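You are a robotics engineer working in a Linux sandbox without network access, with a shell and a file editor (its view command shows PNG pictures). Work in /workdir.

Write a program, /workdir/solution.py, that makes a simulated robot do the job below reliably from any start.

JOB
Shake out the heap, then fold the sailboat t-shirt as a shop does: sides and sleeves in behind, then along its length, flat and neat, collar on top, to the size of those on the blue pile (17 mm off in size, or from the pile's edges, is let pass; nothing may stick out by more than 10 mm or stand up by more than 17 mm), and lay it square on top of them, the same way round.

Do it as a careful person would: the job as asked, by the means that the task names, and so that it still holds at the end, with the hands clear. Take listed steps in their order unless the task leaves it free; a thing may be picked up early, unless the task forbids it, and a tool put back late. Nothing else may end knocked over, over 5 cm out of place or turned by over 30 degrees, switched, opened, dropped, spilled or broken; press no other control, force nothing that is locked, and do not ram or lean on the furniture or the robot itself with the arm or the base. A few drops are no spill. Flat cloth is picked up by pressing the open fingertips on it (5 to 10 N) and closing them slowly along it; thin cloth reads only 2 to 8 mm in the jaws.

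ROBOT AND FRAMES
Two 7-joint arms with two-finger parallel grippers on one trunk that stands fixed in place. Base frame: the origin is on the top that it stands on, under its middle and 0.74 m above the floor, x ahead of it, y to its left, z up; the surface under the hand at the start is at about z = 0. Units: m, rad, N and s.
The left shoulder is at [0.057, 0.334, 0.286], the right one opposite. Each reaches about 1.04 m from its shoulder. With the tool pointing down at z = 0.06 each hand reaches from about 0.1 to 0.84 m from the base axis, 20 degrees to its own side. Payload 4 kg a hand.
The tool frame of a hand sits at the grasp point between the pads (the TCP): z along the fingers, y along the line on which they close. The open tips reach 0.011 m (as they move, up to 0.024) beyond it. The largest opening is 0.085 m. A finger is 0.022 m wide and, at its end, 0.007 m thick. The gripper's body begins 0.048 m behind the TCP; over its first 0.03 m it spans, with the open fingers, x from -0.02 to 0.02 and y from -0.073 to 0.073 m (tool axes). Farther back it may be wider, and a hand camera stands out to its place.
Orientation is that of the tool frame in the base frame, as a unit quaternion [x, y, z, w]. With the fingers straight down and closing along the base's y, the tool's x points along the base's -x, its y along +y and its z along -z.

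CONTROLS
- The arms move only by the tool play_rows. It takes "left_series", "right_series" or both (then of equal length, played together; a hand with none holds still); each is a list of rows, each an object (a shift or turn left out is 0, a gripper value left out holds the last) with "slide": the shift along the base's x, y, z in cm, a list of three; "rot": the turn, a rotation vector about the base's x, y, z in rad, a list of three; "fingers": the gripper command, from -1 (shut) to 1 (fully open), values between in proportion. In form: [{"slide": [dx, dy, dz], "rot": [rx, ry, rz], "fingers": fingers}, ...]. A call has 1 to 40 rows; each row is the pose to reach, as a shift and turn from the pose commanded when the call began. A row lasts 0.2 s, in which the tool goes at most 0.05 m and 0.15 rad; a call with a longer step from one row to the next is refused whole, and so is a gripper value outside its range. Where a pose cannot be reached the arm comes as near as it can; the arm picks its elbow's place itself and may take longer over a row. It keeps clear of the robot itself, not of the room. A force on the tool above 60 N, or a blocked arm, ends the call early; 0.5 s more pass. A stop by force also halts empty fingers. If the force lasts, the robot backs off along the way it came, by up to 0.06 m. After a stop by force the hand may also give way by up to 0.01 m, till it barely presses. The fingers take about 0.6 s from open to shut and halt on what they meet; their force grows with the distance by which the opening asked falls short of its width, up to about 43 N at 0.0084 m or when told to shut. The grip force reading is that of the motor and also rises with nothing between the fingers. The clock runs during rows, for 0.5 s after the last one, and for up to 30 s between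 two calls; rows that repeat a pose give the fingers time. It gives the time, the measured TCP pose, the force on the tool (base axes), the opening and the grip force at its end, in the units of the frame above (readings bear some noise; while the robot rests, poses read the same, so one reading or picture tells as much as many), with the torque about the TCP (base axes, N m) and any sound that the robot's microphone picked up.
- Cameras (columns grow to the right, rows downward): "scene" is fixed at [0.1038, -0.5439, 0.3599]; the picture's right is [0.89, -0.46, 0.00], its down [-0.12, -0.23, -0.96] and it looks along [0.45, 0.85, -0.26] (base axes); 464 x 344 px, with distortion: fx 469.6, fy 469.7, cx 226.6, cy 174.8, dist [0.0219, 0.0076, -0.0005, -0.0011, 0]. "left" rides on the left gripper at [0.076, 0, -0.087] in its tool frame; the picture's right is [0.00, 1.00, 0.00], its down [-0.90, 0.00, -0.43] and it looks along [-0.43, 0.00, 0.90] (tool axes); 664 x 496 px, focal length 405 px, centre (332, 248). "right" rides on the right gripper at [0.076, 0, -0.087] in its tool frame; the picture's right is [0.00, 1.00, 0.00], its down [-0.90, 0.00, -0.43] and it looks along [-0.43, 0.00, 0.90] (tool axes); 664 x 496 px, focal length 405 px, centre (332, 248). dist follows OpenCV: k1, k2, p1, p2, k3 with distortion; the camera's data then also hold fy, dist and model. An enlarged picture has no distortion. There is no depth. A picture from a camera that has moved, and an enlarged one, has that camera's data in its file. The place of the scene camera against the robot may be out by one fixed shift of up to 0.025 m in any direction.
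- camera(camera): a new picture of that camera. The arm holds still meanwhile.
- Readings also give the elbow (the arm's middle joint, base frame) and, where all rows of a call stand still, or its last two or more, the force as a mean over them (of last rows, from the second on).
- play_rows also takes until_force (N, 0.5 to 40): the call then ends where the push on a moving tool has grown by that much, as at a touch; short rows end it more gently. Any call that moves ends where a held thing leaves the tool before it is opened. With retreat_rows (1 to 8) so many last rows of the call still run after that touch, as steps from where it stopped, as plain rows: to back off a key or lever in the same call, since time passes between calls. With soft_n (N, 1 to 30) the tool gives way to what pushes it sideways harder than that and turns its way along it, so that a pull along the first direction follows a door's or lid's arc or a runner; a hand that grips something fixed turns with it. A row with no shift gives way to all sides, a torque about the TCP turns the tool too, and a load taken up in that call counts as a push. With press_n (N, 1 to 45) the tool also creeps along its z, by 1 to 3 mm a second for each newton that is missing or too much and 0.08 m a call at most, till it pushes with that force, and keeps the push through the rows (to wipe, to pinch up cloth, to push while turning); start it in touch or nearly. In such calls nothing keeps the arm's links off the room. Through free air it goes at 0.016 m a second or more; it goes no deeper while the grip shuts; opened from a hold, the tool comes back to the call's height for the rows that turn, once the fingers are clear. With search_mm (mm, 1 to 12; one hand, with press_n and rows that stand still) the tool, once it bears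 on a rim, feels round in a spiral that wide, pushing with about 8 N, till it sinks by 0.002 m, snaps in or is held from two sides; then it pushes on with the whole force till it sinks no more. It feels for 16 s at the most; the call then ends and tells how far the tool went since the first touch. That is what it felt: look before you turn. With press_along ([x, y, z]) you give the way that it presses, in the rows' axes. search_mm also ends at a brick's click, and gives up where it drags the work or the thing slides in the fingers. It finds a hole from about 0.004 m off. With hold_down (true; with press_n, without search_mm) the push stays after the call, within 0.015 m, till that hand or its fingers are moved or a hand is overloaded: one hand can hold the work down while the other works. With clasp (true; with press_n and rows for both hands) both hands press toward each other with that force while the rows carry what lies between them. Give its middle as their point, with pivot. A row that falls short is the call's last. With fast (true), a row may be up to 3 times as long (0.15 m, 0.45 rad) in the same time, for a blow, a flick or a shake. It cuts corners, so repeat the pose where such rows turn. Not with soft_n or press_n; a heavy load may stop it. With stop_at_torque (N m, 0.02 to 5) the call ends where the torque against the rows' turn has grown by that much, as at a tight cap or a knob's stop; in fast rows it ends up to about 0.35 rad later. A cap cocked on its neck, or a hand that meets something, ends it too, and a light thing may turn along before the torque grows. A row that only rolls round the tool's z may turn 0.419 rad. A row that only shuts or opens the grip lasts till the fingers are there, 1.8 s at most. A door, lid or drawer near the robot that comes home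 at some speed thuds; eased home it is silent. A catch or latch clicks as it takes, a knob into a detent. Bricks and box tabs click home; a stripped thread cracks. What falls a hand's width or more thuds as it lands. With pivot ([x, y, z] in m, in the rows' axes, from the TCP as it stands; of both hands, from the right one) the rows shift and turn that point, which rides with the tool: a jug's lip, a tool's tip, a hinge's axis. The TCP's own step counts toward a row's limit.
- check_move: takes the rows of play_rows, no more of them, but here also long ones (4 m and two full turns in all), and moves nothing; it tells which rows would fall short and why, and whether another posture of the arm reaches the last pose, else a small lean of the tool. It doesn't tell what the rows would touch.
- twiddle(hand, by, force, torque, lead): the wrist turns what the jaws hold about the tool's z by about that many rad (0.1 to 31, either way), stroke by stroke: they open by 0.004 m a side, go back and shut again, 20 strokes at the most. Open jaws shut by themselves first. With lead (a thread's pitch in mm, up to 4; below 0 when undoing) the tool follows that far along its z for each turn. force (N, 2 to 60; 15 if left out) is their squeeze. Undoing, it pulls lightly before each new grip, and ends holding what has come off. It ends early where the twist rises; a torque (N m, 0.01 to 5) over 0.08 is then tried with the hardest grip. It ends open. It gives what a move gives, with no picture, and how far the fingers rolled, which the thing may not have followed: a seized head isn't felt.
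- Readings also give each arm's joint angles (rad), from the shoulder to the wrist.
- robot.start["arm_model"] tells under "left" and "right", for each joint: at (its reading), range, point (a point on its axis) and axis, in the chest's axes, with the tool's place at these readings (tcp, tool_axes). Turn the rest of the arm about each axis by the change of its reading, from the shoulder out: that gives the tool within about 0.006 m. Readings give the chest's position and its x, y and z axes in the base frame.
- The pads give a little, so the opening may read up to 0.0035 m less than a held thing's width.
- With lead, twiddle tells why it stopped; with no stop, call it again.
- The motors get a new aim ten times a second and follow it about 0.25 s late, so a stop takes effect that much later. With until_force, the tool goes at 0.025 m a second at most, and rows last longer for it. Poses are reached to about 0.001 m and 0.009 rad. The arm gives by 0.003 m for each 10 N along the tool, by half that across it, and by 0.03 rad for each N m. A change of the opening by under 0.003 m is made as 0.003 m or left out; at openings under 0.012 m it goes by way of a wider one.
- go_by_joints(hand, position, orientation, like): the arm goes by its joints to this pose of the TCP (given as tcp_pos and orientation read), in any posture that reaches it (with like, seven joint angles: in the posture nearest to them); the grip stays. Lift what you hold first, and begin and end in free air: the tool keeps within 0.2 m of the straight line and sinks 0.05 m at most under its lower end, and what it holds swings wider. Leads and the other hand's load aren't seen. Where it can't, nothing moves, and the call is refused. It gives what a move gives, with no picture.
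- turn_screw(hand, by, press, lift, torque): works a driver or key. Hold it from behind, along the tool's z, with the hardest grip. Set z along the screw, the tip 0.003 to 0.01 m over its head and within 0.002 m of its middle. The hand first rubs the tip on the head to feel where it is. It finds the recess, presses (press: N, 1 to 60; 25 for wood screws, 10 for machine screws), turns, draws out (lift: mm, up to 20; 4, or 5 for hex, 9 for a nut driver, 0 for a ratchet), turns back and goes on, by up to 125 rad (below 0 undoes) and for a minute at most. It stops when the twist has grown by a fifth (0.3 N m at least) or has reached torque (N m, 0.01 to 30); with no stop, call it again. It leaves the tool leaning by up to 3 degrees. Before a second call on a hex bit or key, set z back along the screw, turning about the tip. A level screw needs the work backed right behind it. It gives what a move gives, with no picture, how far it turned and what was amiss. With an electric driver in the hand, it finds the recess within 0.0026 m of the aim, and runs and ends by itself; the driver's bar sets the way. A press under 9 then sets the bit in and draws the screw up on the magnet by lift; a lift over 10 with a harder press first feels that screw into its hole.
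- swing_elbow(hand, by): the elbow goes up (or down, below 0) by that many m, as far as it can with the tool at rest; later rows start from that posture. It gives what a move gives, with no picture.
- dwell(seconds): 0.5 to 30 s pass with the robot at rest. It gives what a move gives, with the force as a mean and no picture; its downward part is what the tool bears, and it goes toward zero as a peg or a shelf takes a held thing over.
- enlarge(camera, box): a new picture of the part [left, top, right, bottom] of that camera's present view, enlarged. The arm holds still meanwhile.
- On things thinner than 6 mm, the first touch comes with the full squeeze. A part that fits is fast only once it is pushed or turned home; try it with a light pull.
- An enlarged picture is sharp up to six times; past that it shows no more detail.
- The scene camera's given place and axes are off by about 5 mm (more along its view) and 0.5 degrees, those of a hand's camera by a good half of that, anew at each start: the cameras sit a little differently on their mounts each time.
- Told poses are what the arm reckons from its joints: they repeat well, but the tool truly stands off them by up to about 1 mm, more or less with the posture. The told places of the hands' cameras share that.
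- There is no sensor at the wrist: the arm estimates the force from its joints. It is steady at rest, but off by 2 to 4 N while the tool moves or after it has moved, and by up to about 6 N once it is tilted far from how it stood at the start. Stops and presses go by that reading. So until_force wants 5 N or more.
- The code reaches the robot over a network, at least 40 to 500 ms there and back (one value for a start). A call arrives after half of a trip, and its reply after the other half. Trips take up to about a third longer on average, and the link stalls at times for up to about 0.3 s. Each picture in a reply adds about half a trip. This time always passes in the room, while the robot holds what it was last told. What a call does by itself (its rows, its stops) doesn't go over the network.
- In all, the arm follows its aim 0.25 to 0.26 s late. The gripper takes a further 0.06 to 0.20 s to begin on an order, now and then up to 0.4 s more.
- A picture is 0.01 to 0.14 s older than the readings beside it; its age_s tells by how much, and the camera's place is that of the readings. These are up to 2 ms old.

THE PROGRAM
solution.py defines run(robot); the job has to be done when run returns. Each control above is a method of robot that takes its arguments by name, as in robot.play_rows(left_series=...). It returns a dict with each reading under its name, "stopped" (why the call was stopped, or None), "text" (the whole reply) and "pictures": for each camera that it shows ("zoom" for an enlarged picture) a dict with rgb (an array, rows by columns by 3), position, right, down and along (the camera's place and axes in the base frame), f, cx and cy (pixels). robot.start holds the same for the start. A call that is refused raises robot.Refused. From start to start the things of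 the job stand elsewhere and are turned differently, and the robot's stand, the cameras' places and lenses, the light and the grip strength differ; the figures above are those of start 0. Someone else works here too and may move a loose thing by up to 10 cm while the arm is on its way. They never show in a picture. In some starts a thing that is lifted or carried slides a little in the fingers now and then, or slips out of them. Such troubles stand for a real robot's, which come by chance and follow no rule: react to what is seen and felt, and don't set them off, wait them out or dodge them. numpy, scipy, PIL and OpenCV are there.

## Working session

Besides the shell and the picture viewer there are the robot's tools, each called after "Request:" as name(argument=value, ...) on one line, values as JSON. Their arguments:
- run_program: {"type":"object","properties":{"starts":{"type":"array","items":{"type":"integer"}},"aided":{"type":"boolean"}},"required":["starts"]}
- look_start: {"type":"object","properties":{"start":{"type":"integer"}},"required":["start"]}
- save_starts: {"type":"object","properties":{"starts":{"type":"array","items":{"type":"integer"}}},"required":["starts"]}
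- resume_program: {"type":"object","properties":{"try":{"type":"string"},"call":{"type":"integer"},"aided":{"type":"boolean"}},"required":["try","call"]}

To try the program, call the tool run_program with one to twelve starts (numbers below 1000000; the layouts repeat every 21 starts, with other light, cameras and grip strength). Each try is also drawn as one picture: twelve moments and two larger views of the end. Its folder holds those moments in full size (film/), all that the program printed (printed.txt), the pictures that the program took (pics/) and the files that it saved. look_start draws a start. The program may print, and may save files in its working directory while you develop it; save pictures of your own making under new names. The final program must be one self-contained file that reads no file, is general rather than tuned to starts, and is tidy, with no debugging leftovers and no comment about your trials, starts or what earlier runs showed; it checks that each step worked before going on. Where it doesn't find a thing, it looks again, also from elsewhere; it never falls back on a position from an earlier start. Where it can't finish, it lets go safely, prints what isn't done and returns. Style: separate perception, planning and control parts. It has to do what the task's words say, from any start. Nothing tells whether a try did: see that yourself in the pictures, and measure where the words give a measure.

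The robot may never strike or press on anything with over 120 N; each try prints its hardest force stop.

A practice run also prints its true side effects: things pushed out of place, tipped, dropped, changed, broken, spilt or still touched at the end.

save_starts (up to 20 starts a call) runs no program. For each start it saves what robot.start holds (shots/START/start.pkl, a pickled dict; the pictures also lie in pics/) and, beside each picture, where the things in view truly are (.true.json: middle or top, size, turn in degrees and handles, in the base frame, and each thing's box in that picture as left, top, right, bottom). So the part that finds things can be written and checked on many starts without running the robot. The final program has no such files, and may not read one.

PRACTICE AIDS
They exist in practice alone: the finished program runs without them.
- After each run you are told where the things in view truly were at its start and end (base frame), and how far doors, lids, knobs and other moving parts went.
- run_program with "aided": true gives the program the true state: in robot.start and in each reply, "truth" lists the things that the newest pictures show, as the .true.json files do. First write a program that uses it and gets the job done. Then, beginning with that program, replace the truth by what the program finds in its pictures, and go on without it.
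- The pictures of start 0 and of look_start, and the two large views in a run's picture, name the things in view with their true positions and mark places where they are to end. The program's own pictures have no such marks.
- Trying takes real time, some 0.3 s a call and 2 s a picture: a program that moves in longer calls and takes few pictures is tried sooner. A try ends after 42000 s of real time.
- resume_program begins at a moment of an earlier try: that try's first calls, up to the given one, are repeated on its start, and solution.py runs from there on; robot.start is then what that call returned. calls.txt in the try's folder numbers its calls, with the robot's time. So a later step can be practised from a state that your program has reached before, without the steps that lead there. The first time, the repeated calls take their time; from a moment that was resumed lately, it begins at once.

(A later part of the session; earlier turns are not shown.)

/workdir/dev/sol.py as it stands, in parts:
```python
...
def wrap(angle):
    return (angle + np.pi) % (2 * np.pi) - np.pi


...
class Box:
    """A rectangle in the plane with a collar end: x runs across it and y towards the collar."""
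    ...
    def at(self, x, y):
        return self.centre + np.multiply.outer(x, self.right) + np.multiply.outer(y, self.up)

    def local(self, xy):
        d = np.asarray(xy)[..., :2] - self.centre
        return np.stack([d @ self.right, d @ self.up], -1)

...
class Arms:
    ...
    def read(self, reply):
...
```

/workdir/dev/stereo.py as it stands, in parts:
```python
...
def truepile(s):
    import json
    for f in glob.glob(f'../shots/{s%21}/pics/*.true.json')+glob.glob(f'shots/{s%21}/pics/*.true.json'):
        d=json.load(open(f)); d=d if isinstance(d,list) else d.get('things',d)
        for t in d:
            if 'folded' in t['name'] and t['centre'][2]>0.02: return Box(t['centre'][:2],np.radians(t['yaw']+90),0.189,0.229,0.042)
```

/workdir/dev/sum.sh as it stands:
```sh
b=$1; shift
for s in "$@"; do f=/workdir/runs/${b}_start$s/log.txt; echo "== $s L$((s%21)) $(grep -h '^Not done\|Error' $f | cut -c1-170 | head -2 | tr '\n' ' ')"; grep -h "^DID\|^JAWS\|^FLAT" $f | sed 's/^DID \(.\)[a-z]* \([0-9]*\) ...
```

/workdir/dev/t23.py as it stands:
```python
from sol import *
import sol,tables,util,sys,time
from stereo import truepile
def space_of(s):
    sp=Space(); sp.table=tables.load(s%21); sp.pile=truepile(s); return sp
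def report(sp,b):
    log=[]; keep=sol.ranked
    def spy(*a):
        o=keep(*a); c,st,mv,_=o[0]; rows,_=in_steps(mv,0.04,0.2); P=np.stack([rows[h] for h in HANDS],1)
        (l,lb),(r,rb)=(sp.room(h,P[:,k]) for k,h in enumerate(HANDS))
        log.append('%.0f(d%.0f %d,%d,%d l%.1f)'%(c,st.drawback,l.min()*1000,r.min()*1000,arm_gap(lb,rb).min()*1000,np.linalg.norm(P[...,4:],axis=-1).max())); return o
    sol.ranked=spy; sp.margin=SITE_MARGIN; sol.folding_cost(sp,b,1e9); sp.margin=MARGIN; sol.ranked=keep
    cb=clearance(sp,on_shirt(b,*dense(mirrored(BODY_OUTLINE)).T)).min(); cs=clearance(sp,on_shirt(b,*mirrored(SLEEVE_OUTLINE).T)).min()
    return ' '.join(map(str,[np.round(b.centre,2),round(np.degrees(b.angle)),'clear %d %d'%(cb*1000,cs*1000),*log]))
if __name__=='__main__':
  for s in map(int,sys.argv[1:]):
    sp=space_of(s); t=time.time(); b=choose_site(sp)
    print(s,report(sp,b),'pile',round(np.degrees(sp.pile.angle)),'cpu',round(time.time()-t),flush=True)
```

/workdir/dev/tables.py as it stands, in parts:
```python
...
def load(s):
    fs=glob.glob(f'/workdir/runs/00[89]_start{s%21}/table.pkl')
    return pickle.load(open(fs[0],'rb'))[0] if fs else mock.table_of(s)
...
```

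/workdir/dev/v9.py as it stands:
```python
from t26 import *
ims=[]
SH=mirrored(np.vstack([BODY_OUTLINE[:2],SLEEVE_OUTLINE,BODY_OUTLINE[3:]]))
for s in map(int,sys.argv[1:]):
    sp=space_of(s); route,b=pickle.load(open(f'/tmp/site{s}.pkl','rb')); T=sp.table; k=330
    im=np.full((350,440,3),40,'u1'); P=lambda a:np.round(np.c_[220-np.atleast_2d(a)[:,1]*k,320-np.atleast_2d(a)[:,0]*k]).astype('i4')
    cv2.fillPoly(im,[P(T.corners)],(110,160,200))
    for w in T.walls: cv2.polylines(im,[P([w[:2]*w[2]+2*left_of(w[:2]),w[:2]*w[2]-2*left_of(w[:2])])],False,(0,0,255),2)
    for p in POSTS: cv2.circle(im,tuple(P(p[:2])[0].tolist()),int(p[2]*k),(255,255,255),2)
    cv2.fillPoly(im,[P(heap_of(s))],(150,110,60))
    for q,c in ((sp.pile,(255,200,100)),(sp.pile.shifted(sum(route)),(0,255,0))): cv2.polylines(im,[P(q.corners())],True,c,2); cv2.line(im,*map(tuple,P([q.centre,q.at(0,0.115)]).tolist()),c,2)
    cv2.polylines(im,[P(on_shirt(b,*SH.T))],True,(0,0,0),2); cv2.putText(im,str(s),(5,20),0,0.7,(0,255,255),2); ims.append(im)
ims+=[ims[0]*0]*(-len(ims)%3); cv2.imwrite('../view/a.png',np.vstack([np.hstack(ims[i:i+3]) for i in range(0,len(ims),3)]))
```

```bash
pkill -f 'sleep 5'; kill -- -$(cat /tmp/bash_jobs.1000/44645bcf30eb/pid); ps aux | grep 't26' | grep -v grep | cut -c1-60; tail -n 2 /tmp/a.txt; tail -n 4 /tmp/b.txt
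```

```text
agent     1962 98.0  3.4 463364 142660 ?       R    07:50  3
8 2 [0. 0.]:29 [0. 0.]:29 legs 0 cpu 96 [ 0.44 -0.13] 350 clear 38 0 7(d0 18,20,79) 7(d0 32,21,17) 0(d0 29,54,35) 2(d2 48,26,30) 8(d2 20,20,24)
9 20 [0. 0.]:36 [ 0.  -0.1]:14 legs 1 cpu 257 [ 0.47 -0.08] 100 clear 25 49 4(d0 22,18,23) 4(d0 39,48,20) 1(d0 51,25,128) 0(d0 52,39,126) 5(d0 31,22,22)
16 26 [0. 0.]:160 [ 0.2  -0.05]:60 legs 2 cpu 402 [ 0.37 -0.2 ] 50 clear 4 7 3(d0 17,20,49) 18(d6 9,16,14) 9(d2 23,32,63) 3(d0 22,19,38) 11(d6 23,24,18)
17 2 [0. 0.]:17 [0. 0.]:17 legs 0 cpu 266 [0.42 0.14] 330 clear 36 15 2(d0 20,22,92) 6(d2 24,25,20) 1(d0 26,27,103) 6(d4 23,20,38) 2(d0 22,20,29)
18 2 [0. 0.]:24 [0. 0.]:24 legs 0 cpu 184 [ 0.39 -0.11] 90 clear 33 78 7(d0 20,13,22) 3(d0 28,21,23) 1(d0 41,27,79) 2(d0 43,14,43) 10(d2 35,23,21)
19 2 [0. 0.]:59 [0. 0.]:59 legs 0 cpu 103 [ 0.39 -0.06] 40 clear 23 -28 5(d0 12,20,26) 4(d0 18,19,20) 3(d2 41,33,113) 9(d2 1,32,113) 25(d6 21,17,17)
```

```bash
cd /workdir/dev; tail -n 4 /tmp/bash_jobs.1000/c5608961f014/stderr | cut -c1-200; for i in $(seq 0 20); do ls ../runs/00[89]_start$i/table.pkl >/dev/null 2>&1 || ls ../runs/008_start$i/table.pkl ../runs/009_start$i/table.pkl 2>/dev/null | grep -q . || echo missing $i; done; sleep 100; tail -n 1 /tmp/b.txt; python v9.py 1 5 6 16 19 14 9 0 4
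```

```text
  File "/workdir/dev/mock.py", line 65, in table_of
    vs=[sol.View(util.loadpic(f)) for f in fs]; wood=[vs[2].wood_colour(),vs[3].wood_colour()]
                                                      ~~^^^
IndexError: list index out of range
missing 10
19 2 [0. 0.]:59 [0. 0.]:59 legs 0 cpu 103 [ 0.39 -0.06] 40 clear 23 -28 5(d0 12,20,26) 4(d0 18,19,20) 3(d2 41,33,113) 9(d2 1,32,113) 25(d6 21,17,17)
```

View /workdir/view/a.png

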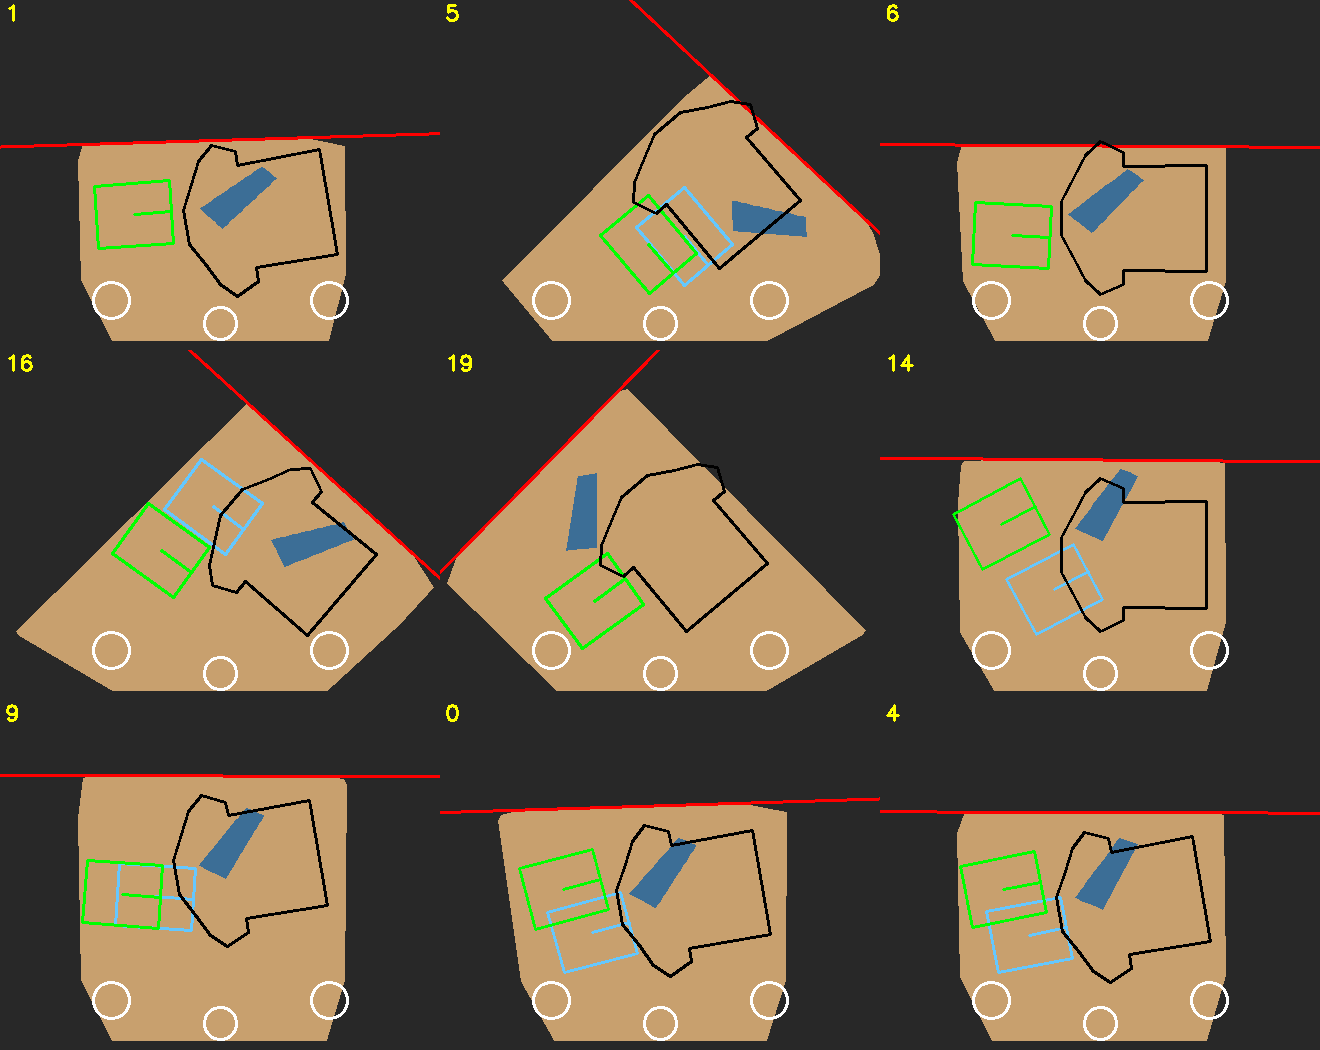

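```bash
cd /workdir; pkill -f t26.py; for b in 019 020; do bash dev/sum.sh $b $(ls runs | grep ^${b}_ | sed 's/.*start//') | grep -v '^ [0-9]\|^F' | sed 's/STACK [0-9]* /S/g; s/PACKET \[[^]]*\]/P/; s/  */ /g' | paste - - | cut -c1-260; done; grep -l "left the tool" runs/*/log.txt | wc -l; grep -h "left the tool" runs/*/log.txt | sed 's/.*!!//' | cut -c1-120 | sort | uniq -c | sort -rn | head -5; grep -c MOVED runs/*/log.txt | grep -v ':0' | tr '\n' ' '
```

```text
== 315 L0 	P 0.013 0.184 0.221 S[ 0.001 -0.004 -0.002 -0.005] 0.068 0.008 [] 
== 316 L1 	P 0.015 0.178 0.224 S[-0.006 -0. -0.012 -0. ] 0.065 0.01 [] S[-0.006 -0. -0.012 -0. ] 0.067 0.007 [] 
== 318 L3 	P 0.044 0.185 0.220 S[ 0.024 -0.025 -0.003 -0.006] 0.062 0.017 S[ 0.013 -0.005 -0. -0.007] 0.063 0.014 [] S[ 0.013 -0.005 0. -0.007] 0.062 0.011 [] 
== 319 L4 Not done: the arms cannot make the move. 	P 0.079 0.185 0.228 S[ 0.017 -0.016 -0.003 -0. ] 0.067 0.011 [] 
== 320 L5 Not done: the shirt would not lie flat. 	P -0.049 0.165 0.216 
== 321 L6 	P -0.114 0.193 0.234 S[ 0.001 0.004 0.012 -0.005] 0.072 0.017 ['a part of it stands up'] S[ 0.001 0.004 0.012 -0.003] 0.073 0.012 [] 
== 322 L7 Not done: the arms cannot make the move. 	P -0.042 0.187 0.229 S[ 0.003 0.004 0.011 -0.027] 0.064 0.018 
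== 323 L8 Not done: the shirt is on the pile, but it is not the size of the pile and it is not square on the pile. 	P 0.005 0.180 0.209 S[ 0.007 -0.011 -0.005 -0.013] 0.064 0.014 S[ 0.011 -0.015 0.003 -0.021] 0.065 0.012 
== 324 L9 	P -0.004 0.174 0.237 S[-0.004 0.011 -0.007 0.003] 0.067 0.01 [] S[-0.004 0.009 -0.009 0.004] 0.068 0.008 [] 
== 328 L13 Not done: the arms cannot make the move. 	P -0.034 0.175 0.221 S[-0.02 0.007 -0.006 0.006] 0.074 0.011 
== 334 L19 	P 0.019 0.174 0.226 S[-0.019 0.008 0.003 -0.003] 0.074 0.013 S[-0.016 0. 0.003 -0.005] 0.074 0.013 [] S[-0.013 -0.002 0.002 -0.009] 0.074 0.015 [] S[-0.013 -0.002 -0. -0.01 ] 0.075 0.009 [] 
== 335 L20 Not done: the shirt is on the pile, but it is not the size of the pile and it is not square on the pile. 	P 0.292 0.183 0.209 S[ 0.007 -0. 0.004 -0.023] 0.061 0.013 S[ 0.006 0.007 -0.008 -0.019] 0.066 0.012 S[ 0.006 0.007 -0.009 -0.019] 0.065 0.008 
== 337 L1 	P 0.098 0.181 0.219 S[-0.006 0.001 -0.006 -0.004] 0.07 0.009 [] S[-0.005 0.001 -0.005 -0.004] 0.069 0.007 [] 
== 340 L4 	P 0.021 0.190 0.223 S[-0.002 0.001 0. -0.014] 0.062 0.02 ['a part of it stands up'] S[ 0.004 -0.004 -0.003 -0.006] 0.067 0.011 [] S[-0.001 -0. 0.002 -0.014] 0.062 0.011 [] 
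== 341 L5 Not done: the shirt is not folded to the size of the pile. 	P -0.204 0.242 0.245 
== 342 L6 	P 0.042 0.183 0.224 S[0.004 0.006 0.001 0.004] 0.067 0.01 [] S[0.004 0.006 0.003 0.004] 0.065 0.01 [] 
== 343 L7 	P 0.011 0.192 0.241 S[ 0.01 -0. 0.004 0.003] 0.064 0.011 [] S[ 0.014 -0.009 -0.002 0.004] 0.064 0.007 [] 
== 344 L8 	P -0.020 0.190 0.228 S[ 0.003 0.003 -0.006 -0.004] 0.075 0.008 [] S[ 0.003 0.003 -0.006 -0.004] 0.074 0.006 [] 
== 346 L10 	P -0.041 0.193 0.222 S[ 0.003 0.011 -0.006 -0.002] 0.061 0.013 [] S[ 0.008 0.008 -0.003 -0.003] 0.064 0.009 [] 
== 347 L11 	P 0.054 0.183 0.209 S[ 0.01 -0.012 0. -0.007] 0.069 0.01 [] S[ 0.01 -0.011 0.001 -0.006] 0.069 0.009 [] 
== 349 L13 Not done: the shirt is on the pile, but it is not the size of the pile. 	P -0.051 0.190 0.214 S[-0.002 0.009 0.024 -0.031] 0.065 0.009 S[ 0.017 0.007 -0.007 -0.012] 0.068 0.012 S[ 0.008 0.013 -0.002 -0.01 ] 0.068 0.01 
== 352 L16 	P 0.086 0.190 0.220 S[-0.001 0.003 -0.007 0.002] 0.069 0.01 [] S[-0.002 0.007 -0.007 0.003] 0.068 0.008 [] 
== 355 L19 	P -0.066 0.178 0.224 S[ 0.008 -0.01 -0. -0.004] 0.067 0.013 [] S[ 0.008 -0.01 -0.001 -0.004] 0.065 0.012 [] S[ 0.008 -0.009 0.003 -0.004] 0.066 0.008 [] 
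== 356 L20 Not done: the shirt is on the pile, but it is not the size of the pile. 	P -0.003 0.177 0.218 S[-0.003 -0.01 -0.01 -0.01 ] 0.068 0.012 S[-0.004 -0.01 -0.009 -0.01 ] 0.069 0.013 S[-0.003 -0.01 -0.009 -0.01 ] 0.071 0.01 
14
      3  stopped in row 7 (left hand): the held thing left the tool; the commanded pose is now the measured one
      3  stopped in row 5 (left hand): the held thing left the tool; the commanded pose is now the measured one
      1 sol.Failure: a move ended short by 0.534 m (stopped in row 5 (left hand): the held thing left the tool; the commanded po
      1 sol.Failure: a move ended short by 0.395 m (stopped in row 11 (left hand): the held thing left the tool; the commanded p
      1 sol.Failure: a move ended short by 0.210 m (stopped in row 3 (right hand): the held thing left the tool; the commanded p
runs/021_start374/log.txt:5 runs/021_start376/log.txt:2 
```

```bash
cd /workdir/dev; cat > /tmp/p1.py <<'EOF'
import glob,re,util,numpy as np
from sol import *
from stereo import truepile
np.set_printoptions(precision=1,suppress=True,linewidth=200)
E=[]
for f in sorted(glob.glob('../runs/0[12]*/log.txt')):
    if int(f.split('/')[2][:3])<15: continue
    s=int(f.split('start')[1].split('/')[0]); T=open(f).read()
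    m=re.findall(r'^PILE \d+ \[([^\]]*)\] (\S+) (\S+) (\S+) (\S+)',T,re.M)
    if not m: continue
    p=truepile(s%21); c=np.array(m[0][0].split(),float); e=p.local(c)*1000
    E.append([s%21,*e,np.degrees(wrap(float(m[0][1])-p.angle)),*[float(v)*1000 for v in m[0][2:]]])
E=np.array(E); print(len(E),E[:,1:].mean(0),E[:,1:].std(0))
for L in range(21):
    k=E[:,0]==L
    if k.sum()>2: print(L,k.sum(),E[k,1:3].mean(0),E[k,1:3].std(0))
EOF
PYTHONPATH=. python /tmp/p1.py; cat stereo.py | grep -A6 'def truepile'
```

```text
def truepile(s):
    import json
    for f in glob.glob(f'../shots/{s%21}/pics/*.true.json')+glob.glob(f'shots/{s%21}/pics/*.true.json'):
        d=json.load(open(f)); d=d if isinstance(d,list) else d.get('things',d)
        for t in d:
            if 'folded' in t['name'] and t['centre'][2]>0.02: return Box(t['centre'][:2],np.radians(t['yaw']+90),0.189,0.229,0.042)Traceback (most recent call last):
  File "/tmp/p1.py", line 1, in <module>
    import glob,re,util,numpy as np
  File "/workdir/dev/util.py", line 1, in <module>
    import json,glob,cv2,numpy as np
ModuleNotFoundError: No module named 'cv2'
```

```bash
cd /workdir/dev; cat > /workdir/dev/py <<'EOF'
#!/bin/bash
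cd /workdir/dev; OMP_NUM_THREADS=1 PYTHONPATH=.:$PYTHONPATH exec python "$@"
EOF
chmod +x py; ./py /tmp/p1.py
```

```text
84 [  0.2  -1.9   0.9 191.5 230.6  37.7] [2.5 2.6 0.3 0.9 0.9 3.9]
0 4 [ 2.3 -0.1] [3.3 2.8]
1 5 [-0.2 -2.4] [2.1 1.7]
2 3 [-0.2  1. ] [0.8 2.2]
3 5 [ 0.1 -5.4] [2.  3.6]
4 5 [-2.1 -2.4] [3.6 0.4]
5 5 [-1.1 -1.9] [1.9 1.6]
6 6 [-0.6 -1. ] [1.4 2. ]
7 5 [ 0.7 -2.7] [1.2 1.2]
8 6 [-0.4 -1.2] [1.9 2.7]
9 4 [ 0.9 -2.7] [1.2 2.2]
10 4 [ 1.7 -1.5] [2.9 0.9]
11 3 [-0.8 -3.9] [2.1 0.7]
12 3 [0.4 0.3] [1.2 1.9]
13 4 [ 2.6 -1. ] [2.2 2.7]
14 3 [ 1.  -2.4] [1.4 1.5]
16 4 [ 1.  -1.8] [3.8 3.4]
17 4 [ 0.8 -1.9] [2.8 3.3]
19 4 [-1.2 -3.4] [1.4 1.2]
20 4 [-0.8 -1.8] [1.7 0.9]
```

```bash
cd /workdir/dev; cat > /tmp/p2.py <<'EOF'
import glob,re,numpy as np,tables
from sol import *
np.set_printoptions(precision=0,suppress=True,linewidth=200)
num=lambda t:[float(x) for x in re.findall(r'-?\d+\.?\d*(?:e-?\d+)?',t)]
R=[]
for f in sorted(glob.glob('../runs/0[12]*/log.txt')):
    b=int(f.split('/')[2][:3]); s=int(f.split('start')[1].split('/')[0])
    if b<17 or s%21==10: continue
    T=open(f).read(); g=lambda k:[num(l[len(k):]) for l in T.split('\n') if l.startswith(k)]
    if not g('STACK') or not g('STRIP') or not g('SITE'): continue
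    site=g('SITE')[-1]; body=g('BODY')[-1]; st=g('STRIP')[-1]; pk=g('PACKET')[-1]; sk=g('STACK')[0]; pile=g('PILE')[-1]
    S=Box(site[:2],site[2],0,0); B=Box(S.at(*body[:2]),S.angle+body[2],0,0); ST=Box(B.at(*st[:2]),B.angle+st[2],st[3],st[4])
    fold=pk[1]+pk[4]/2; lower=fold+st[4]/2
    inside=tables.load(s).inside(ST.at(0,fold-0.229))
    R.append([b,s%21,*1000*np.array([inside,st[4],lower,st[4]-lower,pk[4],pile[5]+sk[3]+sk[4],sk[3],sk[4],st[3],pk[3],pile[4]+sk[1]+sk[2],(sk[1]-sk[2])/2])])
R=np.array(R); print('batch L inside strip lower top pkL finalL ohCollar ohFold stripW pkW finalW off'); print(R[R[:,0]>=19])
k=R[:,0]>=18
for nm,c in(('top',5),('pkL',6)):
    for lab,m in (('in',R[:,2]>0),('over',R[:,2]<=0)):
        d=R[k&m,7]-R[k&m,c]; print(nm,lab,len(d),round(d.mean(),1),round(d.std(),1),round(R[k&m,7].std(),1))
EOF
./py /tmp/p2.py
```

```text
batch L inside strip lower top pkL finalL ohCollar ohFold stripW pkW finalW off
[[ 19.   0.  -9. 450. 172. 278. 222. 224.  -2.  -5. 175. 185. 189.   2.]
 [ 19.   1. -15. 443. 165. 278. 225. 218. -12.  -0. 185. 178. 186.  -3.]
 [ 19.   3. -53. 433. 152. 281. 220. 223.  -3.  -6. 172. 185. 192.  24.]
 [ 19.   4. -23. 438. 165. 273. 228. 227.  -3.  -0. 178. 186. 194.  16.]
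 [ 19.   6.  -3. 438. 172. 266. 234. 238.  12.  -5. 179. 194. 196.  -2.]
 [ 19.   7. 193. 445. 168. 278. 230. 216.  11. -27. 177. 187. 199.  -0.]
 [ 19.   8. -55. 439. 168. 272. 210. 212.  -5. -13. 178. 180. 186.   9.]
 [ 19.   9.  17. 448. 171. 277. 238. 225.  -7.   3. 174. 175. 195.  -8.]
 [ 19.  13.  -2. 448. 184. 264. 222. 230.  -6.   6. 174. 176. 177. -14.]
 [ 19.  19. 227. 444. 176. 268. 226. 229.   3.  -3. 173. 174. 180. -14.]
 [ 19.  20. 221. 442. 165. 277. 210. 211.   4. -23. 183. 184. 197.   4.]
 [ 20.   1. -17. 436. 160. 276. 220. 219.  -6.  -4. 179. 181. 186.  -4.]
 [ 20.   4.  13. 442. 172. 270. 223. 216.   0. -14. 180. 190. 191.  -2.]
 [ 20.   6.  -7. 443. 160. 282. 224. 234.   1.   4. 174. 184. 199.  -1.]
 [ 20.   7. 204. 443. 168. 276. 242. 237.   4.   3. 187. 192. 203.   5.]
 [ 20.   8. 202. 444. 165. 279. 229. 222.  -6.  -4. 191. 191. 197.   0.]
 [ 20.  11. -12. 439. 167. 273. 210. 223.   0.  -7. 181. 183. 190.  11.]
 [ 20.  13. -31. 440. 157. 282. 215. 224.  24. -31. 186. 190. 198.  -6.]
 [ 20.  16. -40. 448. 164. 284. 220. 226.  -7.   2. 187. 190. 195.  -2.]
 [ 20.  19. 216. 434. 150. 284. 224. 228.  -0.  -4. 182. 178. 190.   9.]
 [ 20.  20. 229. 441. 170. 272. 218. 210. -10. -10. 174. 178. 178.   4.]
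 [ 21.   3.  -4. 438. 170. 268. 242. 236.  11.  -6. 173. 199. 207.   0.]
 [ 21.   5. 179. 445. 149. 295. 228. 216.  -4. -11. 163. 205. 226.  -8.]
 [ 21.   6. -38. 437. 150. 287. 226. 238.   9.  -1. 172. 173. 213.   5.]
 [ 21.  19. 232. 442. 162. 280. 228. 248.  -2.  19. 187. 191. 220.  19.]
 [ 21.   5. 192. 446. 153. 293. 236. 224.   9. -16. 158. 181. 217.  -3.]
 [ 21.   6. -27. 440. 160. 280. 218. 230.   4.  -5. 183. 194. 206.   2.]]
top in 20 -51.1 12.2 9.8
top over 16 -49.6 9.9 7.1
pkL in 20 -2.2 9.3 9.8
pkL over 16 4.5 6.1 7.1
```

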